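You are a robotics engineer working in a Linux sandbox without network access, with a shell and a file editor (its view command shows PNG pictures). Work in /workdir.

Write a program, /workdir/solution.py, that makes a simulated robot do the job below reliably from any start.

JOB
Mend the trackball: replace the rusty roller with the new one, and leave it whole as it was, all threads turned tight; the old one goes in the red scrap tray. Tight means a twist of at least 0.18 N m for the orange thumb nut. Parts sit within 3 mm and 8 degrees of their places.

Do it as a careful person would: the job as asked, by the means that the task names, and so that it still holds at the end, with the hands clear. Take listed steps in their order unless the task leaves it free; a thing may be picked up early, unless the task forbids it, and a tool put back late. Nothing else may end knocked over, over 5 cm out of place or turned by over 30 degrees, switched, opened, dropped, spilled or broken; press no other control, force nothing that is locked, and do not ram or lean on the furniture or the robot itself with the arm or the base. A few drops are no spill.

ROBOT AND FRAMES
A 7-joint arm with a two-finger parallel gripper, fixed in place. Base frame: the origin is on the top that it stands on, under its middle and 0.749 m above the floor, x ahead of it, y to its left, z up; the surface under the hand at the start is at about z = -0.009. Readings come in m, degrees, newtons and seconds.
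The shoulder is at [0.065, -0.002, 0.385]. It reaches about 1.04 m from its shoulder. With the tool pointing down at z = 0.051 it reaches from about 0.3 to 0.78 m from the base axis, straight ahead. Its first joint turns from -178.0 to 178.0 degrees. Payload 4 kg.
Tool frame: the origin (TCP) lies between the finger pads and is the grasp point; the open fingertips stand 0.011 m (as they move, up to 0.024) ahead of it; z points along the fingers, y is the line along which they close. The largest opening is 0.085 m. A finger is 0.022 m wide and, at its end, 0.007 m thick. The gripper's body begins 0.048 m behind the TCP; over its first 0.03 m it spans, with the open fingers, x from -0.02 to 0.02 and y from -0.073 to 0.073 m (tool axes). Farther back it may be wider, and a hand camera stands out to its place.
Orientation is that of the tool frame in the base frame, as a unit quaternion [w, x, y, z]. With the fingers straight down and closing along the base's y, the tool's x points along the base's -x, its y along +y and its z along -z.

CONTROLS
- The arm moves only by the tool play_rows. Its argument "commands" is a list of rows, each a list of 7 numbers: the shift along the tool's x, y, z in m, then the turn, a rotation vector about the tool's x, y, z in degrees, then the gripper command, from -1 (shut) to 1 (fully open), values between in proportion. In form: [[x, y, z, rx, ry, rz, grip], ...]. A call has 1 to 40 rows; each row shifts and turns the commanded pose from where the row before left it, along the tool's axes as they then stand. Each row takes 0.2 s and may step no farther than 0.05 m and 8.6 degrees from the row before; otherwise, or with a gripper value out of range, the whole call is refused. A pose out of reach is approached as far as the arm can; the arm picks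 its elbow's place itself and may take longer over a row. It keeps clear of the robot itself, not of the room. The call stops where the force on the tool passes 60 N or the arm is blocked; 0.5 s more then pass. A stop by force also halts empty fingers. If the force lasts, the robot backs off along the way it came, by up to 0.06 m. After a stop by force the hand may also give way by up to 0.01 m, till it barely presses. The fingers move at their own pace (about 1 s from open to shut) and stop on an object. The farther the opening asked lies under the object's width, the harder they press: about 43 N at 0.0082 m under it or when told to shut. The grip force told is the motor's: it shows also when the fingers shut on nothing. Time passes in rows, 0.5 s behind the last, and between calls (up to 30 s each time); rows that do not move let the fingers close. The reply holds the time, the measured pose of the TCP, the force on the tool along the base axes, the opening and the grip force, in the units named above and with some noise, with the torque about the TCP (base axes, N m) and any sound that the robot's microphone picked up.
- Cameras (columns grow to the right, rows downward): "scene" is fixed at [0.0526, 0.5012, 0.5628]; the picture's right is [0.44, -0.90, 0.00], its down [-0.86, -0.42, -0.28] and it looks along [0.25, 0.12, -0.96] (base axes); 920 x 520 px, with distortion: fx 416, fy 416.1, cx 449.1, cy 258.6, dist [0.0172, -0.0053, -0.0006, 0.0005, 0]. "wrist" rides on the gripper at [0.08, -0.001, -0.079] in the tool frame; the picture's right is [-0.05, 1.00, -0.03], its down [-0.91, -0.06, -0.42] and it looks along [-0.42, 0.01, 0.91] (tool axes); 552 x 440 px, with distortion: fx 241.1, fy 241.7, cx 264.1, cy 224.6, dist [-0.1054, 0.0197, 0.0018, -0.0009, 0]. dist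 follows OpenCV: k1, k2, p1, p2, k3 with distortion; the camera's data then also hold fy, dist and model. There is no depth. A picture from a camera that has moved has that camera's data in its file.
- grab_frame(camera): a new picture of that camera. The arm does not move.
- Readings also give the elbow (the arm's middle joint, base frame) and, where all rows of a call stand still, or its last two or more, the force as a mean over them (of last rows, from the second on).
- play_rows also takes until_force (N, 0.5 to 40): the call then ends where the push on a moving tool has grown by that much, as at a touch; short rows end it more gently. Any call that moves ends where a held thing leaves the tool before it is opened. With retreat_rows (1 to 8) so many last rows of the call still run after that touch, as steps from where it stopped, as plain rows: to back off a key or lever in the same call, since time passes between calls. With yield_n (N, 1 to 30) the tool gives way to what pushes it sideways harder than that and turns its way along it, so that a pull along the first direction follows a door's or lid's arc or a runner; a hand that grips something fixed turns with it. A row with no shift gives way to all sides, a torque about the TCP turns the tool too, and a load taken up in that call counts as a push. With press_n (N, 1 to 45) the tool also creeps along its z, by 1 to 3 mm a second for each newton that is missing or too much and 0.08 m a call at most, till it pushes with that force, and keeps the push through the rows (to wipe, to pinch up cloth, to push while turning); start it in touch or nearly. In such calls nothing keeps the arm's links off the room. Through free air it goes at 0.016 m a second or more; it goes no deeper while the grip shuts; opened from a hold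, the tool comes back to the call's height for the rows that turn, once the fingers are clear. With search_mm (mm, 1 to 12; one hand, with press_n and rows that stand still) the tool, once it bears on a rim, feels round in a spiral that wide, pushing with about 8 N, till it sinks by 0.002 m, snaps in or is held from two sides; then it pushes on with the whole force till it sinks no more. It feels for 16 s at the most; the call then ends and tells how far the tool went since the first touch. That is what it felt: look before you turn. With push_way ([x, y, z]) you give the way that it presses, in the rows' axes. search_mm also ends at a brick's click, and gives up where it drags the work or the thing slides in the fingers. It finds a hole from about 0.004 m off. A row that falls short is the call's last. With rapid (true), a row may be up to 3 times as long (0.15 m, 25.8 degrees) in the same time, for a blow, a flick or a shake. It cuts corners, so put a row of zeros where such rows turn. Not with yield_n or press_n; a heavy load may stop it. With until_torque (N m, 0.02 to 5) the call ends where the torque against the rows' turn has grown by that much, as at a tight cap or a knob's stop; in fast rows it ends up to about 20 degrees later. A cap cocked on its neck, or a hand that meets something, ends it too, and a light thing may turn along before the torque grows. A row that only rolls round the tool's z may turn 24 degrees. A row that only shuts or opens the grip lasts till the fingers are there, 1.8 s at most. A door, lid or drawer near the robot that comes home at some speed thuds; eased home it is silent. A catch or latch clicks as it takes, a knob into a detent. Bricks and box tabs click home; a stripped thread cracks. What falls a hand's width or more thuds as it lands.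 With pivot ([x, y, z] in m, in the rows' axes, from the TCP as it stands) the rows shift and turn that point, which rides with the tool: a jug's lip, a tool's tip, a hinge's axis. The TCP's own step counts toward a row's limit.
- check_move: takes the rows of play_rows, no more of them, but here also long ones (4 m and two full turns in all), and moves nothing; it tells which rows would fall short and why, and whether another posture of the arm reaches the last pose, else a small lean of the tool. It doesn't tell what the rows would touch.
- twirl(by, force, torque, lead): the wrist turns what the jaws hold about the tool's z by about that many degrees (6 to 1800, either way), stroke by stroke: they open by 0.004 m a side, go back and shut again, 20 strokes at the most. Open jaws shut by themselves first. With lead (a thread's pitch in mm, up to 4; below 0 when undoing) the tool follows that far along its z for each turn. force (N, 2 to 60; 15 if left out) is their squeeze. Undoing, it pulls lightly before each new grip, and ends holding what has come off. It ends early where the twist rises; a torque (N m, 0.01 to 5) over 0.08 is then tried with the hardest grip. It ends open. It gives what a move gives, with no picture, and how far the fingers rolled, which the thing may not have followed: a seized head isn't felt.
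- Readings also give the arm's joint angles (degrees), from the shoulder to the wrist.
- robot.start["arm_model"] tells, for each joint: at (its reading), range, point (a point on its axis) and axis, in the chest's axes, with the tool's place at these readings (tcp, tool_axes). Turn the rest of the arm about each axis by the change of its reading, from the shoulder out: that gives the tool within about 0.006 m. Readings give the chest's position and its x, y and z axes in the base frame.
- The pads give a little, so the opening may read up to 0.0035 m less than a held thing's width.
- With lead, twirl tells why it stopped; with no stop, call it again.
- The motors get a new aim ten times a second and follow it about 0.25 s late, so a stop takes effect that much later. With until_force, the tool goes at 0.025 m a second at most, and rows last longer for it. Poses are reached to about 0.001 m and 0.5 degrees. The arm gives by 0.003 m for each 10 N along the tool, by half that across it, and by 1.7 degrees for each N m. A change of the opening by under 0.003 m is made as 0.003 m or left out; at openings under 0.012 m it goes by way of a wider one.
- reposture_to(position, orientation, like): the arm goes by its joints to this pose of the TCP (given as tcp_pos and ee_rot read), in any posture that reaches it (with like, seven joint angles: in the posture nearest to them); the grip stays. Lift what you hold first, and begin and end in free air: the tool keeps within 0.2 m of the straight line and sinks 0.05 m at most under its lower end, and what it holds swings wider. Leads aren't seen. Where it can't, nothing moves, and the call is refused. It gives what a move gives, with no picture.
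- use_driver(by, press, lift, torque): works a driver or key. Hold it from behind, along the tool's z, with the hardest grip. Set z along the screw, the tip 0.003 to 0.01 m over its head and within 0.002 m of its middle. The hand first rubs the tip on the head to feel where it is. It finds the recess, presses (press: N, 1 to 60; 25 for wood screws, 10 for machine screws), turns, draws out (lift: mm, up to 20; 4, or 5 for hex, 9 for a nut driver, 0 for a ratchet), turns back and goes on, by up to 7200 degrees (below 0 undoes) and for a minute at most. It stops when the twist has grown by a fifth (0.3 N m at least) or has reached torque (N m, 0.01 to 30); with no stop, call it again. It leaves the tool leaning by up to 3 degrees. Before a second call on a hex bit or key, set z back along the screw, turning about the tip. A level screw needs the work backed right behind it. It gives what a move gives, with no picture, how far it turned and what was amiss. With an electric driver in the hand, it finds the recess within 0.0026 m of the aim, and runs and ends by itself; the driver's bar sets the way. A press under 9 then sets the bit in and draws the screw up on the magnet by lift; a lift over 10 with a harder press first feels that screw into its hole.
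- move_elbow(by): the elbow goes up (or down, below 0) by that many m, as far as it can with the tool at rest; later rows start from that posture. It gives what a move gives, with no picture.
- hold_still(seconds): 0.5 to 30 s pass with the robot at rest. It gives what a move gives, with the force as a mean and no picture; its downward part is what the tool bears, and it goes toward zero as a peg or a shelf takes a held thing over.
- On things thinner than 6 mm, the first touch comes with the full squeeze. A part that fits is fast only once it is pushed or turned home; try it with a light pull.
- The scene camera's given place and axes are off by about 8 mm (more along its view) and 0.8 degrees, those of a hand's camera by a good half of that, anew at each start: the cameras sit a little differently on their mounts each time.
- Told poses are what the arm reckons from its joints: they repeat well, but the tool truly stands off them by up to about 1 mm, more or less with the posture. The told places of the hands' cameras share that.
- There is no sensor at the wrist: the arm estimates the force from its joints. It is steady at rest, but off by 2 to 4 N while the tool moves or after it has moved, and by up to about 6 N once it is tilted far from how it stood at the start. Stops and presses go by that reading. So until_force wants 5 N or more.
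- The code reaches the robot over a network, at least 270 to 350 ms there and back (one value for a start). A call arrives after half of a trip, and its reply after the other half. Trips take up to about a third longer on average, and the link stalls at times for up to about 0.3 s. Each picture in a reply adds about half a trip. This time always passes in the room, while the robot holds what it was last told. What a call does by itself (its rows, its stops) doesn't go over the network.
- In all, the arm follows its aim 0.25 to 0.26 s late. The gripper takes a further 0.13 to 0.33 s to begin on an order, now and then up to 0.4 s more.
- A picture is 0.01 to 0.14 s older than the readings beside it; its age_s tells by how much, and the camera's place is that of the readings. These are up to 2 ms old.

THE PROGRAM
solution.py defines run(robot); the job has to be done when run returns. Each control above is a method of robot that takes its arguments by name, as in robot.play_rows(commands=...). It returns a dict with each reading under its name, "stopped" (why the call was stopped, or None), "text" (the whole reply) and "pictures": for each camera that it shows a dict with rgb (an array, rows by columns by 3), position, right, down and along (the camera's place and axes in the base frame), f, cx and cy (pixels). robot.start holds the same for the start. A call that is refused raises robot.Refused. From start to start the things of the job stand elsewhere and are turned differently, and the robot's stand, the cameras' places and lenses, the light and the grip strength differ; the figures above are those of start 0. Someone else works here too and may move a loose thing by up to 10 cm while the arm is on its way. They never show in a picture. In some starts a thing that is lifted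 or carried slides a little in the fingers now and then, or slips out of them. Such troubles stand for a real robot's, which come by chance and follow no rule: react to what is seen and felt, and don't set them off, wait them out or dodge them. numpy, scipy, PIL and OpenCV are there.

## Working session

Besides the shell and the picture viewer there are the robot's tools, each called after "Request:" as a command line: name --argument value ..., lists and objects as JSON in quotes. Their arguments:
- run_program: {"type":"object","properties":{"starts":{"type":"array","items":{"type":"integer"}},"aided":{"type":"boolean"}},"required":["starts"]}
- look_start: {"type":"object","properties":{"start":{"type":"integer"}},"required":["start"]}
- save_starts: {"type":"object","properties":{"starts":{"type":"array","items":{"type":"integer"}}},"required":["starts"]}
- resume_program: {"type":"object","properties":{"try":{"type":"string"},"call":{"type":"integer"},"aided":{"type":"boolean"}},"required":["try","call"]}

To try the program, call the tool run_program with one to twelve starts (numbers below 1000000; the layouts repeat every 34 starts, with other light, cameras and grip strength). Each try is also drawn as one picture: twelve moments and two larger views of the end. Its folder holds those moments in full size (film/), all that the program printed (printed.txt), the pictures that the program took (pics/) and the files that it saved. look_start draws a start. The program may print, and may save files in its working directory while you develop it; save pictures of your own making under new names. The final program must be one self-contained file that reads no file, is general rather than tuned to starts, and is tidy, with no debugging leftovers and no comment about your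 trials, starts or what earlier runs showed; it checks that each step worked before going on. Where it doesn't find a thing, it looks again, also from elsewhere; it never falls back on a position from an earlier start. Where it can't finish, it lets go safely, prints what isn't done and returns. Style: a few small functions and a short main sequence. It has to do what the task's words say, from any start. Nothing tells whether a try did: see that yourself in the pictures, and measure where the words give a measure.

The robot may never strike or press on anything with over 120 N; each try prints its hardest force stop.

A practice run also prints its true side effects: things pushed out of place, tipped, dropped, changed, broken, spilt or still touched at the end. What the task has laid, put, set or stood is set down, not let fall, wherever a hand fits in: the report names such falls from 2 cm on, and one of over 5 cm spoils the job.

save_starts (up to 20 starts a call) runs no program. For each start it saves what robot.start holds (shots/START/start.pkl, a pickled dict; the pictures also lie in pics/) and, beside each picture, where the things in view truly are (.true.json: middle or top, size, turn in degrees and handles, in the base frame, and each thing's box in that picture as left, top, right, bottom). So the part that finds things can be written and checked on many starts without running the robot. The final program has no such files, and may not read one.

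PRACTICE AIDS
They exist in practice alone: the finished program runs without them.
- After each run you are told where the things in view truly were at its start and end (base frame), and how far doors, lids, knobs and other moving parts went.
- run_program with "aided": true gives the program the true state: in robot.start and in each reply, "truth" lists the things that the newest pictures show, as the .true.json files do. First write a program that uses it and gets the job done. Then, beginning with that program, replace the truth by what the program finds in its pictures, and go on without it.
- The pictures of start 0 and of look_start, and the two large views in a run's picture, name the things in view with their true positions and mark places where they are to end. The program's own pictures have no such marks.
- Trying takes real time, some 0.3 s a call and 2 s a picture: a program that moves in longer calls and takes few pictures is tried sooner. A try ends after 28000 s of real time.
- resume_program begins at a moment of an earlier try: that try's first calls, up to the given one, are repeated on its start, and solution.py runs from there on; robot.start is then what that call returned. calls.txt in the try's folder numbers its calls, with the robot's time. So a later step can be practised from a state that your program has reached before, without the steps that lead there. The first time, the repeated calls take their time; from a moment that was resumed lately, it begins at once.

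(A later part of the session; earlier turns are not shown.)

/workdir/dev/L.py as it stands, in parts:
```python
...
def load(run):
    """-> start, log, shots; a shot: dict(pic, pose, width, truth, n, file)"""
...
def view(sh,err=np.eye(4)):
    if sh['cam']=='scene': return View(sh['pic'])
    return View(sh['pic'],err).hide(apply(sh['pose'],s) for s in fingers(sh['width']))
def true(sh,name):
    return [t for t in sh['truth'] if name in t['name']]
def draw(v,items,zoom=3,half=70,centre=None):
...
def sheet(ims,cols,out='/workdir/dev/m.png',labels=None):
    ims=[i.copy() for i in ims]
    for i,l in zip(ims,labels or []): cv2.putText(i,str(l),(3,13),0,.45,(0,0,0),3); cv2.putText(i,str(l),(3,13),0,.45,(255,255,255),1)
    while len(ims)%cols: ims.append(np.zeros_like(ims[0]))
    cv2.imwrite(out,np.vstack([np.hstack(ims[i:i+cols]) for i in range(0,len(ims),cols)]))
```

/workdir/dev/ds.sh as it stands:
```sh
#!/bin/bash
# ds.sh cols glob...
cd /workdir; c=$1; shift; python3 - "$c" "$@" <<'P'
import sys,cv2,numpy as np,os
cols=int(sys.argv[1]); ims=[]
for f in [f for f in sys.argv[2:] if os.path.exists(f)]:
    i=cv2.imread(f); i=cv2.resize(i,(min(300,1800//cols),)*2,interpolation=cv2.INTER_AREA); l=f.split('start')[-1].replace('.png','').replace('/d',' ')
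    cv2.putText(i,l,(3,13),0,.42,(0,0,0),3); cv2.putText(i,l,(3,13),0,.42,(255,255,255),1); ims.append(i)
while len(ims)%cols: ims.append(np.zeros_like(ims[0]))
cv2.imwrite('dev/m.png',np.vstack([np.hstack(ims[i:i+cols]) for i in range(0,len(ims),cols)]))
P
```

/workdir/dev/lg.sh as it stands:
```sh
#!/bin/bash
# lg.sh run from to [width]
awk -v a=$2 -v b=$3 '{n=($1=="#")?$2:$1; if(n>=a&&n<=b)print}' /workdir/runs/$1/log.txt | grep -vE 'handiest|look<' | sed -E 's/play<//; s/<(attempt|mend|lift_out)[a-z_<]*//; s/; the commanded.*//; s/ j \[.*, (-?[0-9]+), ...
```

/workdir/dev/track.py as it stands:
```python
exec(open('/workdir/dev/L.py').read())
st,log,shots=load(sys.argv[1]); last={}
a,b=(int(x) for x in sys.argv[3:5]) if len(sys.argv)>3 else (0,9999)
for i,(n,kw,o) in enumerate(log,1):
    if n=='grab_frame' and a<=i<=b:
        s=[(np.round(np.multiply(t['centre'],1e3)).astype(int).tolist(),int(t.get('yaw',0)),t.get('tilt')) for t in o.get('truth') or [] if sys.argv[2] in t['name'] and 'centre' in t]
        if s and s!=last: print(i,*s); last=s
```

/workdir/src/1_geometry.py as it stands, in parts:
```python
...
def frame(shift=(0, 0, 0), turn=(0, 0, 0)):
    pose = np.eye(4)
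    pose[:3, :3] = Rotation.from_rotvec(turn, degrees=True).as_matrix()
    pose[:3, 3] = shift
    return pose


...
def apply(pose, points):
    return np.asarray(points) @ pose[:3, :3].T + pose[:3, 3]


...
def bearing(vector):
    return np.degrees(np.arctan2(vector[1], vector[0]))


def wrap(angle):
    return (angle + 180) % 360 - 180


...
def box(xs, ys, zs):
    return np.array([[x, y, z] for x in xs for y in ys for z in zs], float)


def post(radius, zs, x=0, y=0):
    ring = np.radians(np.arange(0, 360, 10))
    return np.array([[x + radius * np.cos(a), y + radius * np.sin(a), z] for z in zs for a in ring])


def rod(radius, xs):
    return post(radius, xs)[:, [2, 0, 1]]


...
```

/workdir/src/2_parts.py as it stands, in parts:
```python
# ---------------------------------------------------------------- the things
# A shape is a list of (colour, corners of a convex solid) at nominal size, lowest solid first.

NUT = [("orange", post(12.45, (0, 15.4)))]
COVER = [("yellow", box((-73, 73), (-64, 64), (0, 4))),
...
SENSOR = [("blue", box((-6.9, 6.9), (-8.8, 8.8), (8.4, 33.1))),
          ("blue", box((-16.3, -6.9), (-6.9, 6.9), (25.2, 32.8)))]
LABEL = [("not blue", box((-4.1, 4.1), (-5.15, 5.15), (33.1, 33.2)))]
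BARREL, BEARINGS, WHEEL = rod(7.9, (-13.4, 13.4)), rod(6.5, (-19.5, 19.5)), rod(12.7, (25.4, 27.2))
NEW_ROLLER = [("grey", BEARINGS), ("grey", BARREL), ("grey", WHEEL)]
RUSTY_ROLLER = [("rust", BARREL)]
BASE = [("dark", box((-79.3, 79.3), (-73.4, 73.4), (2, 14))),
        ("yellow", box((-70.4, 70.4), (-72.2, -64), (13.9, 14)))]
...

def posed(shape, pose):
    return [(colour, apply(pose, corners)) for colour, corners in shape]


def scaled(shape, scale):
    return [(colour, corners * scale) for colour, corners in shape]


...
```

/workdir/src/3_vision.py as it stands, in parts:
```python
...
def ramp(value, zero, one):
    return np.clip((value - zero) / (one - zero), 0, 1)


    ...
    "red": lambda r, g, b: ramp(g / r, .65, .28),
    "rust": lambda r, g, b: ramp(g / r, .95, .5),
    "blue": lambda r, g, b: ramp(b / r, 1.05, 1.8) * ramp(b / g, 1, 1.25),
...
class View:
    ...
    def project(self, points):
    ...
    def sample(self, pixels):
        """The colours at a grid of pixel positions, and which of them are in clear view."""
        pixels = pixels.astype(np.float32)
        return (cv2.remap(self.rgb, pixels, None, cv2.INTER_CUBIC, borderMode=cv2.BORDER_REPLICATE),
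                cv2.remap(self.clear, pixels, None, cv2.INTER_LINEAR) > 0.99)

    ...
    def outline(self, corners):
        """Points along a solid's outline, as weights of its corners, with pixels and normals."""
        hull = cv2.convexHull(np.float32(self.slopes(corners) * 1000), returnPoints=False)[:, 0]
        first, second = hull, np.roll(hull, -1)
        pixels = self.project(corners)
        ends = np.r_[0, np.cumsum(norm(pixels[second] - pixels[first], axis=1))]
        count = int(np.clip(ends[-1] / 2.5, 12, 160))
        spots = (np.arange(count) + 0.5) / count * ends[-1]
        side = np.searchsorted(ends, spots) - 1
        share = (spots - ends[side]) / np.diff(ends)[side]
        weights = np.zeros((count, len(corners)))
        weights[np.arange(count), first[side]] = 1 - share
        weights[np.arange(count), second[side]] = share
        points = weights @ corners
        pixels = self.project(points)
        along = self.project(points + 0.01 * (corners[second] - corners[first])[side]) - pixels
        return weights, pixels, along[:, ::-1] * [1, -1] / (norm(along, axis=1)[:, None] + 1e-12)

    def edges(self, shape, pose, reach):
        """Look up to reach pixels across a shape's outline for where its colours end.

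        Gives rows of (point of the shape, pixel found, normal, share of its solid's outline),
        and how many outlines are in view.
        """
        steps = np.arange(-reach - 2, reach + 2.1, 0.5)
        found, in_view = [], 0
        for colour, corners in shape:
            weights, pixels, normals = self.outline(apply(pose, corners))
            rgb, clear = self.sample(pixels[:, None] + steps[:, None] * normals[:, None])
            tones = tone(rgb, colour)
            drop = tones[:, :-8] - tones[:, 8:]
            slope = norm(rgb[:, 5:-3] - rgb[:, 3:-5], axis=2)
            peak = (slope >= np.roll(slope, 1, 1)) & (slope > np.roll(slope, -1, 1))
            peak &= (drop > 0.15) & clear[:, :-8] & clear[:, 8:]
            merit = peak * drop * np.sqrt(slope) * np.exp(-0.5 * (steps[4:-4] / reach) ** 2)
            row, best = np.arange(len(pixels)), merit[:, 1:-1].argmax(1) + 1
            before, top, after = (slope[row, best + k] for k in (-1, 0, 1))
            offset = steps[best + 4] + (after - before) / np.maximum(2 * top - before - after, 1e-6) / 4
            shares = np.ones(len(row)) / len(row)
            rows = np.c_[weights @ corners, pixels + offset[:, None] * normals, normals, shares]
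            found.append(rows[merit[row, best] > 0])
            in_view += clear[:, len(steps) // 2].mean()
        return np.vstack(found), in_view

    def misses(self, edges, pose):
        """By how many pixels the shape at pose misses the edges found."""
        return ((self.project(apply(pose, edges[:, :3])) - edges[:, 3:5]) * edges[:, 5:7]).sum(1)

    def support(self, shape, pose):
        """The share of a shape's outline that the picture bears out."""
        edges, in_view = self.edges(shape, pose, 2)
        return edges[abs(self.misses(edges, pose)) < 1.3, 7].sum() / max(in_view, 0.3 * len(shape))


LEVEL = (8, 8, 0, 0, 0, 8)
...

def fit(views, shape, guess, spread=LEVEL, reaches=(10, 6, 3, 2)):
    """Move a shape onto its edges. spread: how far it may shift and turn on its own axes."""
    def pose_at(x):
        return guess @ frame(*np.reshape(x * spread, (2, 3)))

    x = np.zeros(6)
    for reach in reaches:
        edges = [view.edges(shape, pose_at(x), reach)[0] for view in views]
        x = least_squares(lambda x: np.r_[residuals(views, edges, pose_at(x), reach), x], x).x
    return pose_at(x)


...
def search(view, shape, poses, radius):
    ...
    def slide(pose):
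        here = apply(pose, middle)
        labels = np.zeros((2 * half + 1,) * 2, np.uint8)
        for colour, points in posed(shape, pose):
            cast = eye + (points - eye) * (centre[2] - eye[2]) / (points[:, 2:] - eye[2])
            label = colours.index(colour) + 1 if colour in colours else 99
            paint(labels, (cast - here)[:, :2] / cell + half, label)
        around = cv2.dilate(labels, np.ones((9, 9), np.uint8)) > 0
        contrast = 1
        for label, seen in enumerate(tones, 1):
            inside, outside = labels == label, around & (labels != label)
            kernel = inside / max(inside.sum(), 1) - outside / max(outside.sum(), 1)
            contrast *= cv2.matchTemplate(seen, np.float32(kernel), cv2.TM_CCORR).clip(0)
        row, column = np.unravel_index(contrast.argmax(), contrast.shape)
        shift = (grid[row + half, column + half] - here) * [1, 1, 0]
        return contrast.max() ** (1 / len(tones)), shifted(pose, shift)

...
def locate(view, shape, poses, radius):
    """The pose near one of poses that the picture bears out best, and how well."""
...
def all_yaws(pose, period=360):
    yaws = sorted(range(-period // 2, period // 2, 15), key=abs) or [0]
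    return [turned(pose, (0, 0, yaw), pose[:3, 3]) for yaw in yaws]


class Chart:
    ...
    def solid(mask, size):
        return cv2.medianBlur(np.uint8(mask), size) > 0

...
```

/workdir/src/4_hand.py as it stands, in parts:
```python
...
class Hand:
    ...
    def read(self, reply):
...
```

```bash
cd /workdir && grep -n -E 'STEP (scrap|put_in)' runs/020_start4/log.txt runs/020_start445/log.txt | cut -c1-80; sed -n '/STEP put_in/,/TROUBLE/p' runs/020_start4/log.txt | grep -E '#|feel' | head -14 | cut -c1-150;  sed -n '/STEP scrap/,$p' runs/020_start445/log.txt | grep -E '#|feel|set_fingers<take' | head -38 | cut -c1-150
```

```text
runs/020_start4/log.txt:198:  # 147 STEP scrap rusty roller 
runs/020_start4/log.txt:226:  # 166 STEP put_in new roller 
runs/020_start4/log.txt:266:  # 191 STEP put_in new roller 
runs/020_start4/log.txt:286:  # 203 STEP put_in new roller 
runs/020_start445/log.txt:194:  # 143 STEP scrap rusty roller 
runs/020_start445/log.txt:209:  # 153 STEP scrap rusty roller 
runs/020_start445/log.txt:234:  # 169 STEP put_in new roller 
runs/020_start445/log.txt:276:  # 196 STEP put_in new roller 
runs/020_start445/log.txt:309:  # 214 STEP put_in new roller 
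  # 166 STEP put_in new roller 
  # 168 handiest new roller 13 lean 13 roll -40 
  # 170 spot new roller 0.69 at [756.8, 381.5, 13.0] y169 err [-0.2, 1.5, 0.0] dy1 tilt0
  # 170 handiest new roller 16 lean 16 roll -41 
  # 172 spot new roller 0.65 at [755.6, 381.0, 13.0] y168 err [-1.4, 1.0, 0.0] dy0 tilt0
  # 172 handiest new roller 16 lean 16 roll -42 
175 t446 play<feel<take<lift_out<bring 7 {'until_force': 12} [755.5, 378.7, 29.3] F [-1.1, 0.0, -0.8] T -0.29 w29.1 j [26, 83, -13, 29, 16, 53, -46]
  # 177 handiest new roller 12 lean 12 roll -17 
  # 179 spot trackball 0.82 at [546.4, 240.2, 0.9] y-167 err [0.4, 0.2, -30.1] dy-0 tilt0
  # 180 grasp new roller [-0.6 -0.   1.7] [ 0. -0.  0.] 0.08 0.22 at [536.4, 266.2, 123.1] y-167 err [-1.6, 0.2, -1.9] dy0 tilt11
  # 180 handiest new roller 12 lean 12 roll -17 
  # 181 handiest new roller 12 lean 12 roll -17 
183 t461 play<feel<lower<put_in<attempt 13 {'until_force': 7} [537.5, 268.3, 45.8] F [0.1, 0.1, -1.0] T 0.07 w16.0 j [27, 55, -7, 98, 33, 18, -48] sto
  # 183 lower new roller [0.8 0.  4.2] 
  # 143 STEP scrap rusty roller 
145 t393 play<set_fingers<take<lift_out 1  [231.1, 582.2, 145.9] F [-0.12, 0.25, 0.08] T -0.03 w59.8 j [60, 56, -27, 74, 28, 53, -16]
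  # 145 handiest rusty roller 0 lean 0 roll 44 
  # 147 spot rusty roller 0.78 at [334.3, 476.5, 26.4] y103 err [1.3, -3.5, -0.6] dy-1 tilt0
  # 147 handiest rusty roller 0 lean 0 roll 43 
150 t403 play<feel<take<lift_out<scrap 4 {'until_force': 12} [335.0, 472.0, 43.7] F [0.5, 0.4, 0.6] T 0.06 w27.9 j [44, 63, -29, 84, 40, 43, 14]
151 t405 play<set_fingers<take<lift_out 1  [335.0, 472.0, 44.0] F [0.68, 0.48, 0.91] T 0.1 w18.7 j [43, 63, -30, 84, 40, 43, 14]
152 t406 play<set_fingers<take<lift_out 1  [334.9, 472.0, 43.9] F [0.66, 0.53, 0.74] T 0.04 w28.6 j [43, 63, -30, 84, 40, 43, 14]
  # 152 TROUBLE the fingers missed the rusty roller 
  # 153 STEP scrap rusty roller 
154 t410 play<set_fingers<take<lift_out 1  [334.5, 472.1, 146.5] F [0.04, 1.81, 0.37] T -0.01 w60.5 j [41, 53, -34, 83, 34, 54, 18]
  # 154 handiest rusty roller 0 lean 0 roll 43 
  # 156 spot rusty roller 0.79 at [333.1, 480.3, 26.4] y103 err [0.1, 0.3, -0.6] dy-1 tilt0
  # 156 handiest rusty roller 0 lean 0 roll 43 
159 t419 play<feel<take<lift_out<scrap 5 {'until_force': 12} [333.3, 475.8, 44.1] F [-0.1, 0.4, 1.4] T 0.12 w28.6 j [43, 63, -30, 84, 41, 44, 14]
160 t421 play<set_fingers<take<lift_out 1  [333.4, 476.0, 44.4] F [-0.07, 0.37, 1.51] T 0.12 w15.3 j [43, 63, -30, 84, 41, 44, 14]
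  # 161 handiest rusty roller 0 lean 0 roll -11 
  # 163 spot scrap tray 0.52 at [311.1, 685.0, 9.9] y-32 err [-0.9, 4.0, -0.1] dy-90 tilt0
  # 163 handiest rusty roller 0 lean 0 roll -11 
  # 165 grasp rusty roller [ 0.  -0.   0.2] [-0.  0.  0.] 0.52 0.5 at [319.5, 660.6, 127.7] y58 err [0.5, 0.6, -1.3] dy-0 tilt0
167 t435 play<feel<lower<set_down<scrap 11 {'until_force': 7} [317.2, 658.2, 29.8] F [-0.4, -0.5, 6.0] T 0.19 w15.0 j [64, 82, -22, 32, 23, 69, -18]
  # 167 lower rusty roller [ 0.   1.1 -0.3] 
  # 169 STEP put_in new roller 
171 t442 play<set_fingers<take<lift_out 1  [317.4, 657.1, 145.4] F [-0.61, 1.08, 0.34] T -0.02 w60.9 j [64, 73, -22, 30, 21, 79, -17]
  # 171 handiest new roller 13 lean 13 roll 19 
  # 173 spot new roller 0.66 at [233.9, 148.3, 15.1] y68 err [-0.1, 0.3, 0.1] dy1 tilt0
  # 173 handiest new roller 8 lean 8 roll 27 
  # 175 spot new roller 0.7 at [234.4, 148.0, 15.1] y68 err [0.4, -0.0, 0.1] dy1 tilt0
  # 175 handiest new roller 8 lean 8 roll 27 
179 t459 play<feel<take<lift_out<bring 6 {'until_force': 12} [233.8, 146.8, 33.1] F [-0.2, 1.7, 0.4] T 0.28 w28.9 j [50, 51, 8, 140, 46, -5, -22]
180 t460 play<set_fingers<take<lift_out 1  [233.8, 146.9, 33.1] F [-0.16, 1.48, 0.76] T 0.25 w15.3 j [50, 51, 8, 140, 46, -5, -22]
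  # 181 handiest new roller 8 lean 8 roll 44 
  # 183 spot trackball 0.83 at [306.4, 470.4, 3.6] y104 err [-0.6, 0.4, -28.4] dy0 tilt0
  # 184 grasp new roller [ 0.   0.  -0.7] [-0. -0. -0.] 0.15 0.17 at [330.8, 481.2, 128.1] y104 err [-0.2, 0.2, 0.1] dy0 tilt1
  # 184 handiest new roller 8 lean 8 roll 44 
  # 185 handiest new roller 8 lean 8 roll 44 
188 t476 play<feel<lower<put_in<attempt 12 {'until_force': 7} [332.3, 481.1, 48.6] F [0.8, 1.2, 0.3] T 0.17 w15.0 j [48, 66, -30, 74, 41, 57, 14] stop
  # 188 lower new roller [-0.6  1.2  4.2] 
```

```bash
cd /workdir && grep -E 'touch new' runs/020_start{4,445}/log.txt; grep -h -E 'lower new' runs/0{18,19,20}*/log.txt | cut -c8- | tr '\n' ';'; python3 dev/track.py 020_start4 'new roller' 170 300; python3 dev/track.py 020_start445 'new roller' 170 300;  python3 dev/track.py 020_start445 'base' 170 300; dev/ds.sh 5 runs/020_start445/d147* runs/020_start445/d156* runs/020_start445/d175* runs/020_start445/d184* runs/020_start445/d199* runs/020_start445/d20[0-3]*  runs/020_start4/d172* runs/020_start4/d180* runs/020_start4/d19[3-7]* runs/020_start340/d278* runs/020_start340/d281* runs/020_start340/d288* runs/020_start340/d289* runs/020_start445/d163*
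```

```text
runs/020_start4/log.txt:  # 190 touch new roller [0.3 0.4 4.4] 
runs/020_start445/log.txt:  # 195 touch new roller [0.6 0.1 4.2] 
 lower new roller [-0.2 -0.2  0.2] ; lower new roller [0.4 0.1 0.3] ; lower new roller [ 0.4 -0.6  0.2] ; lower new roller [ 0.1 -0.3  0.2] ; lower new roller [ 0.2 -0.1  0.1] ; lower new roller [ 0.4 -0.1  0.5] ; lower new roller [-0.3  0.3  0.4] ; lower new roller [-0.  -0.2  0.2] ; lower new roller [-0.2  0.2 -0.7] ; lower new roller [-0.5 -0.2  1.4] ; lower new roller [0.8 0.5 1.4] ; lower new roller [-0.5  0.6  0.7] ; lower new roller [0.8 0.  4.2] ; lower new roller [-0.6  1.2  4.2] ; lower new roller [-0.3  0.2  0.2] ; lower new roller [-0.5 -0.5  4.2] ;170 ([757, 380, 13], 168, 0)
179 ([538, 266, 125], -167, 11)
194 ([538, 268, 27], -167, 14)
173 ([234, 148, 15], 67, 0)
183 ([331, 481, 128], 104, 1)
199 ([332, 482, 30], 104, 9)
173 ([307, 470, 32], 104, 0)
```

View /workdir/dev/m.png

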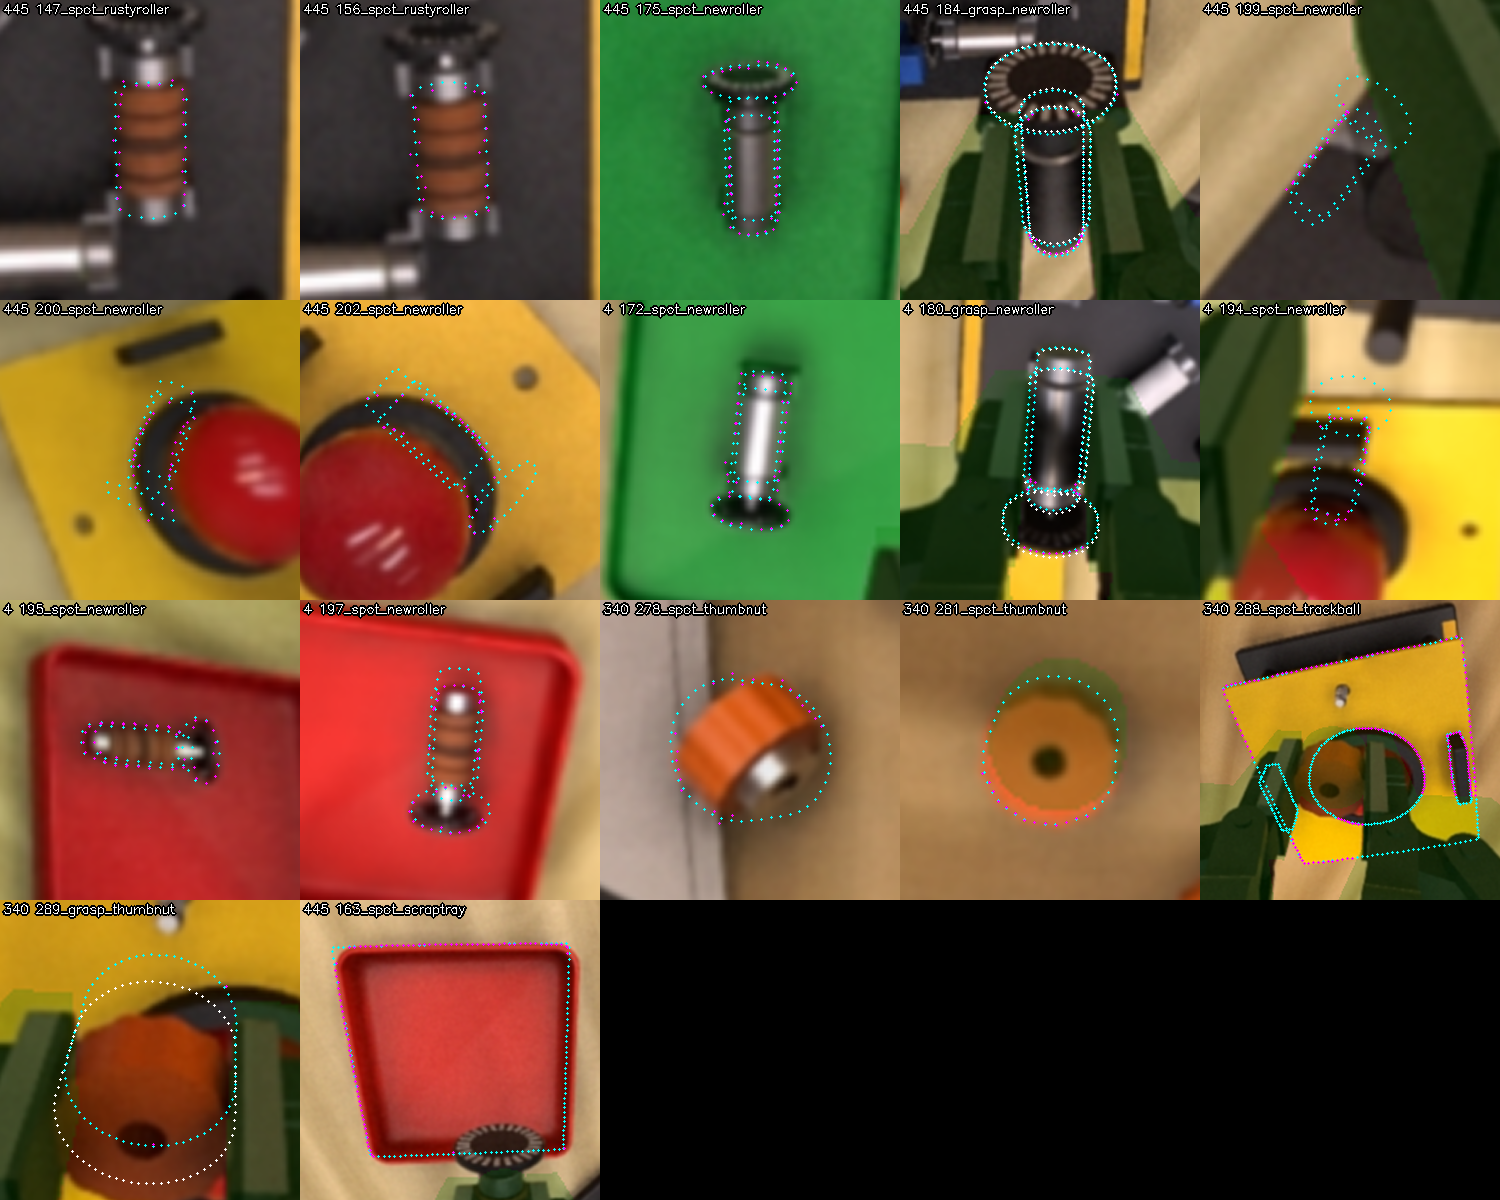

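```bash
cd /workdir && cat >> dev/L.py <<'E'
import re
def cal(run):
    m=re.findall(r'# \d+ survey \[(.*?)\] ([\d.]+) \[(.*?)\] \[(.*?)\]',open(f'/workdir/runs/{run}/log.txt').read())[-1]
    f=lambda s:np.array(s.split(),float); sc=float(m[1])
    return sc,f(m[0])[2]-62.2*sc,frame(f(m[2]),f(m[3]))
def marks(run,pat):
    return [int(m) for m in re.findall(r'# (\d+) '+pat,open(f'/workdir/runs/{run}/log.txt').read())]
def runs(p): return [os.path.basename(d) for d in sorted(glob.glob('/workdir/runs/'+p))]
E
cat > dev/t_dim.py <<'E'
exec(open('/workdir/dev/L.py').read())
N={};R={}
for run in runs('019*')+runs('020*'):
    st,log,sh=load(run); sc,z,err=cal(run); sh={s['n']:s for s in sh}
    for n in marks(run,'grasp thumb')[:4]+marks(run,'spot thumb')[:3]:
        s=sh[n]; v=view(s,err); t=min(true(s,'thumb'),key=lambda t:norm(np.multiply(t['centre'],1e3)[:2]-s['pose'][:2,3]))
        P=frame(np.multiply(t['centre'],1e3)-[0,0,7.7*sc])
        for z0 in (0,2,3,4,5):
          for r in (12.15,12.45):
            shape=scaled([('orange',post(r,(z0,15.4)))],sc); p=fit([v],shape,P,(2,2,0,0,0,0),(5,3,2)); e=v.edges(shape,p,4)[0]
            if len(e)>8: N.setdefault((s['width']<30,r,z0),[]).append((v.support(shape,p),np.median(v.misses(e,p)),*(inv(s['pose'])[:2,:3]@(p-P)[:3,3])))
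    s=sh[marks(run,'spot rusty')[0]]; v=view(s,err); t=true(s,'rusty')[0]; P=frame(np.multiply(t['centre'],1e3),(0,0,t['yaw']))@frame((-3.85*sc,0,0))
    for L in (10.5,11,11.5,12,12.5,13.4):
        shape=scaled([('rust',rod(7.9,(-L,L)))],sc); p=fit([v],shape,P); R.setdefault(L,[]).append((v.support(shape,p),(inv(P)@p)[0,3]))
for k in sorted(N): print(k,np.mean(N[k],0),np.std(N[k],0)[2:])
for k in R: print(k,np.mean(R[k],0),np.std(R[k],0))
E
python3 dev/t_dim.py; dev/lg.sh 020_start135 0 8 220
```

```text
(False, 12.15, 0) [ 0.96  0.08 -0.87 -0.1 ] [0.5  0.51]
(False, 12.15, 2) [ 0.97 -0.19 -0.48 -0.1 ] [0.48 0.53]
(False, 12.15, 3) [ 0.97 -0.3  -0.28 -0.1 ] [0.49 0.52]
(False, 12.15, 4) [ 0.97 -0.43 -0.07 -0.12] [0.49 0.52]
(False, 12.15, 5) [ 0.96 -0.55  0.16 -0.11] [0.48 0.52]
(False, 12.45, 0) [ 0.94  0.37 -0.83 -0.1 ] [0.54 0.51]
(False, 12.45, 2) [ 0.97  0.14 -0.48 -0.1 ] [0.49 0.51]
(False, 12.45, 3) [ 0.97  0.01 -0.29 -0.09] [0.48 0.51]
(False, 12.45, 4) [ 0.97 -0.11 -0.1  -0.1 ] [0.49 0.52]
(False, 12.45, 5) [ 0.97 -0.24  0.11 -0.1 ] [0.49 0.52]
(True, 12.15, 0) [ 0.52  0.87 -1.49 -0.06] [0.91 0.61]
(True, 12.15, 2) [ 0.82  0.39 -0.63 -0.03] [0.67 0.56]
(True, 12.15, 3) [ 0.82  0.02 -0.29 -0.05] [0.65 0.67]
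(True, 12.15, 4) [ 0.81 -0.37  0.11 -0.05] [0.67 0.68]
(True, 12.15, 5) [ 0.71 -0.72  0.52 -0.04] [0.79 0.7 ]
(True, 12.45, 0) [ 0.48  0.86 -1.32 -0.1 ] [1.11 0.56]
(True, 12.45, 2) [ 0.68  0.75 -0.8  -0.03] [0.63 0.59]
(True, 12.45, 3) [ 0.85  0.44 -0.27 -0.02] [0.71 0.55]
(True, 12.45, 4) [ 0.85  0.04  0.06 -0.06] [0.64 0.69]
(True, 12.45, 5) [ 0.84 -0.34  0.43 -0.03] [0.68 0.63]
10.5 [ 0.92 -0.76] [0.05 1.75]
11 [ 0.92 -0.68] [0.06 1.75]
11.5 [ 0.87 -0.72] [0.07 1.48]
12 [ 0.79 -0.57] [0.04 1.04]
12.5 [ 0.78 -0.15] [0.04 0.53]
13.4 [ 0.75 -0.27] [0.03 1.33]
  # 0 STEP survey 
1 overview<wide_views<seek<survey {'camera': 'scene'}
  # 1 seek trackball 0.58 0.94 154 at [300.3,383.2,66.8] y19 err [-12.7,5.2,31.8] dy-0 tilt0
2 t2 travel<hover<survey 12  [36.9,449.2,314.4] F [1.5,-0.4,0.1] T 0.05 w85.2 j 62,85 stops so far: 1 STOP 2: the arm was blocked (arm near the robot's body)
  # 2 TROUBLE a move ended early (STOP 2: the arm was blocked (arm near the robot's body)
  # 2 STEP survey 
3 overview<wide_views<seek<survey {'camera': 'scene'}
  # 3 seek trackball 0.58 0.92 154 at [300.3,383.2,66.8] y19 err [-12.7,5.2,31.8] dy-0 tilt0
4 t6 travel<hover<survey 12  [334.6,361.3,329.6] F [0.6,-1.2,0.37] T -0.01 w85.2 j 66,98 stops so far: 1
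  # 5 seek trackball 0.55 0.88 150 at [311.6,368.2,65.1] y19 err [-1.4,-9.8,30.1] dy-0 tilt0
6 t10 travel<hover<survey 10  [379.2,394.5,154.7] F [-0.6,-0.4,-0.5] T 0.1 w85.2 j 44,99 stops so far: 1
8 t13 travel<hover<survey 8  [285.3,313.5,155.4] F [0.2,-0.16,0.68] T -0.02 w85.2 j 30,95 stops so far: 1
```

```bash
cd /workdir && python3 - <<'E'
exec(open('/workdir/dev/L.py').read())
st,log,sh=load('020_start135')
print(st['tcp_pos'],st['ee_rot'],st['joint angles'],st['elbow']); print(log[1][1]['commands'][:3]); print(log[1][2]['joint angles'],log[1][2]['elbow']); print([ (j['range']) for j in (st['arm_model']['joints'] if isinstance(st['arm_model'],dict) else st['arm_model'])])
print(st['pictures']['scene']['position'])
for r in runs('0[12][0789]*'):
    try: st,log,sh=load(r)
    except Exception: continue
    J=np.array([o['joint angles'] for n,k,o in log if 'joint angles' in o]); E=np.array([o['elbow'] for n,k,o in log if 'elbow' in o])
    print(r,J.min(0).round(),J.max(0).round(),E[:,2].min())
E
grep -l 'blocked' runs/*/log.txt
```

```text
[0.0369, 0.4491, 0.3126] [0.0, 0.0, 1.0, 0.0] [88.8, 24.4, -5.7, 93.5, 2.7, 62.2, 84.7] [0.069, 0.173, 0.768]
[[0.0, 0.0, -0.0174, 0.0, 0.0, 0.0, 1.0], [-0.033031, -0.009681, 0.0, -0.0, -0.0, 3.565449, 1.0], [-0.033569, -0.007608, 0.0, -0.0, -0.0, 3.565449, 1.0]]
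[88.6, 24.2, -6.0, 93.4, 2.8, 62.5, 84.6] [0.069, 0.1721, 0.7689]
runs/020_start135/log.txt
runs/020_start340/log.txt
runs/020_start658/log.txtTraceback (most recent call last):
  File "<stdin>", line 3, in <module>
KeyError: 'joints'
```

```bash
cd /workdir && grep -h blocked runs/020_start340/log.txt | cut -c1-300; python3 - <<'E'
exec(open('/workdir/dev/L.py').read())
st,log,sh=load('020_start135')
print(str(st['arm_model'])[:900])
for r in runs('018*')+runs('019*')+runs('020*'):
    try: st,log,sh=load(r)
    except Exception: continue
    J=np.array([o['joint angles'] for n,k,o in log if 'joint angles' in o]); E=np.array([o['elbow'] for n,k,o in log if 'elbow' in o])
    print(r,J.min(0).round(),J.max(0).round(),E[:,2].min(),np.round(st['pictures']['scene']['position'],2))
E
```

```text
215 t536 play<press_home<plug_in<attempt 8 {'press_n': 45, 'yield_n': 2} [129.2, 643.5, 72.8] F [-0.33, -3.95, 43.2] T 0.12 w0.0 j [84, 65, 1, 59, -2, 54, -52] stops so far: 1 stopped in row 8: the arm was blocked; the commanded pose is now the measured one
{'at': [88.83, 24.38, -5.68, 93.54, 2.69, 62.25, 84.73], 'range': [[-175.0, 175.0], [-126.0, 126.0], [-175.0, 175.0], [2.0, 145.0], [-175.0, 175.0], [-117.0, 117.0], [-175.0, 175.0]], 'point': [[0.06, 0.0, -0.1283], [0.0654, -0.0001, 0.0], [0.0735, 0.0866, 0.1917], [0.0689, 0.173, 0.3835], [0.0457, 0.3561, 0.2866], [0.037, 0.4494, 0.2372], [0.0369, 0.4493, 0.0697]], 'axis': [[0.0, 0.0, 1.0], [-0.9998, 0.0204, 0.0], [-0.0084, -0.4127, -0.9108], [-0.9967, -0.0699, 0.0409], [0.0809, -0.8809, 0.4663], [-0.9958, -0.0918, -0.0006], [-0.0007, 0.0007, 1.0]], 'slides': [False, False, False, False, False, False, False], 'tcp': [0.037, 0.4492, -0.0723], 'tool_axes': [[-1.0, 0.0001, -0.0007], [0.0001, 1.0, -0.0007], [0.0007, -0.0007, -1.0]]}
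018_start1 [ 20.  18. -47.  27. -67.  -7. -88.] [ 97.  82.  60. 140.  44.  74.  94.] 0.4419 [0.22 0.65 0.72]
018_start2 [-131.   24.  -60.   27.  -38.   -9. -105.] [-68.  83.  26. 142.  71.  76.  79.] 0.4357 [ 0.05 -0.65  0.73]
018_start7 [  42.   28.  -61.   26.  -66.  -12. -110.] [106.  85.  64. 138.  66.  85. 102.] 0.4218 [0.22 0.65 0.56]
018_start8 [ 12.  16. -36.  30. -71.   2. -85.] [ 77.  82.  44. 140.  43.  74.  86.] 0.446 [0.23 0.5  0.57]
019_start21 [   4.   18.  -70.   25.  -64.    2. -156.] [ 69.  83.  32. 140.  79.  79.  86.] 0.4351 [0.4  0.49 0.56]
019_start29 [  -4.   27.  -68.   28.  -71.   -0. -162.] [ 77.  84.  64. 130.  74.  76. 100.] 0.4282 [0.4  0.64 0.56]
019_start30 [-127.   29.  -73.   30.  -51.  -12. -147.] [-67.  85.  50. 139.  74.  96. 105.] 0.428 [ 0.05 -0.65  0.73]
019_start4 [  -9.   28.  -70.   29.  -54.  -15. -147.] [ 70.  82.  51. 142.  73.  77.  92.] 0.441 [0.4  0.5  0.72]
020_start135 [  16.   24.  -75.   22.  -67.   -8. -157.] [101.  84.  65. 135.  78.  86. 124.] 0.4329 [0.4  0.65 0.73]
020_start21 [   2.   18.  -72.   26.  -74.    3. -163.] [ 84.  83.  60. 140.  82.  78. 100.] 0.4391 [0.4  0.49 0.56]
020_start237 [  16.   25.  -75.   27.  -69.    5. -158.] [ 98.  81.  58. 134.  78.  79. 112.] 0.448 [0.4  0.5  0.73]
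020_start340 [  41.   28.  -76.   26.  -59.  -11. -136.] [110.  85.  58. 140.  67.  95.  98.] 0.4231 [0.4  0.5  0.72]
020_start4 [  -8.   29.  -62.   28.  -52.  -12. -110.] [ 82.  83.  49. 141.  74.  76.  90.] 0.4389 [0.4  0.5  0.72]
020_start445 [  16.   29.  -64.   30.  -62.   -5. -103.] [ 95.  82.  59. 140.  65.  80. 105.] 0.449 [0.22 0.65 0.72]
020_start553 [  15.   20.  -75.   27.  -52.  -11. -164.] [113.  83.  45. 141.  79.  72.  94.] 0.4351 [0.05 0.65 0.72]
020_start658 [  -1.   33.  -73.   23.  -64.   -4. -156.] [109.  84.  62. 140.  78.  83. 105.] 0.431 [0.05 0.5  0.56]
```

```bash
cd /workdir && for r in runs/018* runs/019* runs/020*; do echo -n "$(basename $r): "; grep -o 'heard: [a-z, ]*' $r/log.txt | cut -c8-12 | tr '\n' ' '; echo; done | paste - - - - ; cp -r src dev/src_020; python3 - <<'E'
p='src/2_parts.py'; s=open(p).read()
s=s.replace("at nominal size, lowest solid first.","at nominal size.")
s=s.replace('''NUT = [("orange", post(12.45, (0, 15.4)))]''','''NUT = [("orange", post(12.45, (3.8, 15.4))),
       ("not orange", post(5.5, (0, 3.8))),
       ("not orange", post(2.9, [15.4]))]''')
s=s.replace('''          ("blue", box((-16.3, -6.9), (-6.9, 6.9), (25.2, 32.8)))]
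LABEL = [("not blue", box((-4.1, 4.1), (-5.15, 5.15), (33.1, 33.2)))]
BARREL, BEARINGS, WHEEL = rod(7.9, (-13.4, 13.4)), rod(6.5, (-19.5, 19.5)), rod(12.7, (25.4, 27.2))
NEW_ROLLER = [("grey", BEARINGS), ("grey", BARREL), ("grey", WHEEL)]
RUSTY_ROLLER = [("rust", BARREL)]
''','''          ("blue", box((-16.3, -6.9), (-6.9, 6.9), (25.2, 32.8))),
          ("not blue", box((-4.1, 4.1), (-5.15, 5.15), [33.1]))]
SPINDLE = [("grey", rod(6.5, (-19.5, 19.5))), ("grey", rod(12.7, (25.4, 27.2)))]
NEW_ROLLER = [("grey", rod(7.9, (-12, 12)))] + SPINDLE
RUSTY_ROLLER = [("rust", rod(7.9, (-11, 11)))] + SPINDLE
''')
s=s.replace('''

def posed(''','''
# The ways that a part can lie on a level surface, the proper one first.
NUT_RESTS = [frame(), frame((0, 0, 12.45), (0, 90, 0)), frame((0, 0, 15.4), (180, 0, 0))]
SENSOR_RESTS = [frame(), frame((0, 0, 6.9), (0, 90, 0)), frame((0, 0, 3.5), (0, -63, 0)),
                frame((0, 0, 8.8), (90, 0, 0)), frame((0, 0, 8.8), (-90, 0, 0)),
                frame((0, 0, 33.1), (180, 0, 0))]
ROLLER_RESTS = [frame((0, 0, 9.5), (0, -7, 0))]
BALL_RESTS = [frame((0, 0, 28.6))]


def posed(''',1)
open(p,'w').write(s)

p='src/3_vision.py'; s=open(p).read()
s=s.replace('''"rust": lambda r, g, b: ramp(g / r, .95, .5),''','''"rust": lambda r, g, b: ramp(g / r, .9, .5) * ramp(g / r, .25, .38),''')
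s=s.replace('''    def edges(self, shape, pose, reach):''','''    def covers(self, corners, pixels):
        """Which of the pixels lie within the picture of a solid."""
        hull = cv2.convexHull(np.float32(self.project(corners)))
        return np.array([cv2.pointPolygonTest(hull, tuple(pixel), True) > 0.2 for pixel in pixels])

    def edges(self, shape, pose, reach):''')
s=s.replace('''        found, in_view = [], 0
        for colour, corners in shape:
            weights, pixels, normals = self.outline(apply(pose, corners))
            rgb, clear = self.sample(pixels[:, None] + steps[:, None] * normals[:, None])
''','''        solids, found, in_view = posed(shape, pose), [], 0
        for colour, corners in solids:
            points, pixels, normals = self.outline(corners)
            rgb, clear = self.sample(pixels[:, None] + steps[:, None] * normals[:, None])
            for other_colour, other in solids:
                higher = other[:, 2].mean() > corners[:, 2].mean() + 1
                if other is not corners and (higher or other_colour == colour):
                    clear[self.covers(other, pixels)] = False
''')
s=s.replace("rows = np.c_[weights @ corners, pixels +","rows = np.c_[apply(inv(pose), points), pixels +")
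s=s.replace('''"""Points along a solid's outline, as weights of its corners, with pixels and normals."""''','''"""Points along a solid's outline, with their pixels and outward normals."""''')
s=s.replace("return weights, pixels, along","return points, pixels, along")
s=s.replace('''def fit(views, shape, guess, spread=LEVEL, reaches=(10, 6, 3, 2)):
    """Move a shape onto its edges. spread: how far it may shift and turn on its own axes."""
    def pose_at(x):
        return guess @ frame(*np.reshape(x * spread, (2, 3)))

''','''def fit(views, shape, guess, spread=LEVEL, reaches=(10, 6, 3, 2), axes=None):
    """Move a shape onto its edges. spread: how far it may shift along and turn about the axes."""
    axes = frame(guess[:3, 3]) if axes is None else axes

    def pose_at(x):
        return axes @ frame(*np.reshape(x * spread, (2, 3))) @ inv(axes) @ guess

''')
s=s.replace("for colour, points in posed(shape, pose):\n            cast","for colour, points in sorted(posed(shape, pose), key=lambda solid: solid[1][:, 2].mean()):\n            cast")
open(p,'w').write(s)
E
cat > dev/t_spot.py <<'E'
exec(open('/workdir/dev/L.py').read())
R={}
for run in runs('018*')+runs('019*')+runs('020*'):
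    st,log,sh=load(run); sc,z,err=cal(run); sh={s['n']:s for s in sh}
    for name,tn,shape,mid,h,per,idx in (('thumb','thumb',NUT,(0,0,7.7),0,0,slice(2,4)),('sensor','sensor',SENSOR,(-4.7,0,16.55),0,360,slice(1,2)),('new','new',NEW_ROLLER,(3.85,0,0),20,360,slice(1,2))):
        for n in marks(run,'spot '+name)[idx]:
            s=sh[n]; v=view(s,err)
            if s['cam']!='wrist' or not true(s,tn): continue
            t=min(true(s,tn),key=lambda t:norm(np.multiply(t['centre'],1e3)[:2]-s['pose'][:2,3])); c=np.multiply(t['centre'],1e3)
            if t['tilt']>20 or c[2]>z+25 or norm(c[:2]-s['pose'][:2,3])>40: continue
            p,sup=locate(v,scaled(shape,sc),all_yaws(frame((c[0]+20,c[1]-20,z+h*sc)),per),130)
            e=apply(p,np.multiply(mid,sc))-c
            R.setdefault(name,[]).append((sup,*(e@(p if per else s['pose'])[:3,:2]),wrap(bearing(p[:,0])-t['yaw']) if per else 0))
for k,r in R.items(): r=np.array(r); print(k,len(r),np.sort(r[:,0])[[0,1,len(r)//2,-1]],r[:,1:].mean(0),r[:,1:].std(0),abs(r[:,1:]).max(0))
E
python3 dev/t_spot.py
```

```text
018_start1: pop snap 	018_start2: pop snap  	018_start7: pop snap 	018_start8: pop snap  
019_start21: pop snap 	019_start29: pop snap 	019_start30: pop snap 	019_start4: pop snap 
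020_start135: pop s snap  	020_start21: pop snap 	020_start237: pop snap 	020_start340: pop snap  thud  
020_start4: pop 	020_start445: pop 	020_start553: pop snap 	020_start658: pop snap 
sensor 14 [0.78 0.78 0.94 1.  ] [ 0.22 -0.   -0.52] [0.6  0.63 1.21] [1.35 1.66 3.31]
new 16 [0.56 0.65 0.74 0.92] [-0.07 -0.2   0.27] [0.62 0.65 0.65] [1.51 1.3  1.21]
thumb 17 [0.64 0.67 0.78 1.  ] [-0.01  0.    0.  ] [0.61 0.6  0.  ] [1.43 1.25 0.  ]
```

```bash
cd /workdir && cat > dev/t_hole.py <<'E'
exec(open('/workdir/dev/L.py').read())
N={};ims=[]
for run in runs('019*')+runs('020*'):
    st,log,sh=load(run); sc,z,err=cal(run); sh={s['n']:s for s in sh}
    for n in marks(run,'grasp thumb')[2:3]+marks(run,'spot thumb')[2:3]:
        s=sh[n]; v=view(s,err); t=min(true(s,'thumb'),key=lambda t:norm(np.multiply(t['centre'],1e3)[:2]-s['pose'][:2,3]))
        P=frame(np.multiply(t['centre'],1e3)-[0,0,7.7*sc])
        if s['width']>30: P[2,3]=z
        shape=scaled(NUT,sc); P=fit([v],shape[:1],P,(2,2,0,0,0,0),(5,3,2))
        ims.append(draw(v,[(shape,P)],*((2.5,40) if s['width']<30 else (5,20))))
        for r in (2.3,2.6,2.9,3.2):
            h=scaled([('not orange',post(r,[15.4]))],sc); p=fit([v],h,P,(2,2,0,0,0,0),(3,2)); e=v.edges(h,p,2)[0]
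            N.setdefault((s['width']<30,r),[]).append((v.support(h,p),np.median(v.misses(e,p)) if len(e) else 0,*(inv(s['pose'])[:2,:3]@(p-P)[:3,3])))
for k in sorted(N): print(k,np.mean(N[k],0),np.std(N[k],0)[2:])
sheet(ims[:18],6)
E
python3 dev/t_hole.py
```

```text
(False, 2.3) [ 0.44 -0.17 -0.19  0.04] [0.4 0.5]
(False, 2.6) [ 0.37  0.05 -0.2   0.04] [0.6  0.22]
(False, 2.9) [ 0.34 -0.02  0.05  0.04] [0.18 0.09]
(False, 3.2) [ 0.35  0.09  0.11 -0.03] [0.22 0.07]
(True, 2.3) [ 0.18 -0.26  0.31 -0.05] [0.39 0.9 ]
(True, 2.6) [ 0.18 -0.14  0.08 -0.01] [0.39 0.51]
(True, 2.9) [ 0.21 -0.17  0.08 -0.02] [0.17 0.27]
(True, 3.2) [ 0.21 -0.02  0.09  0.02] [0.09 0.08]
```

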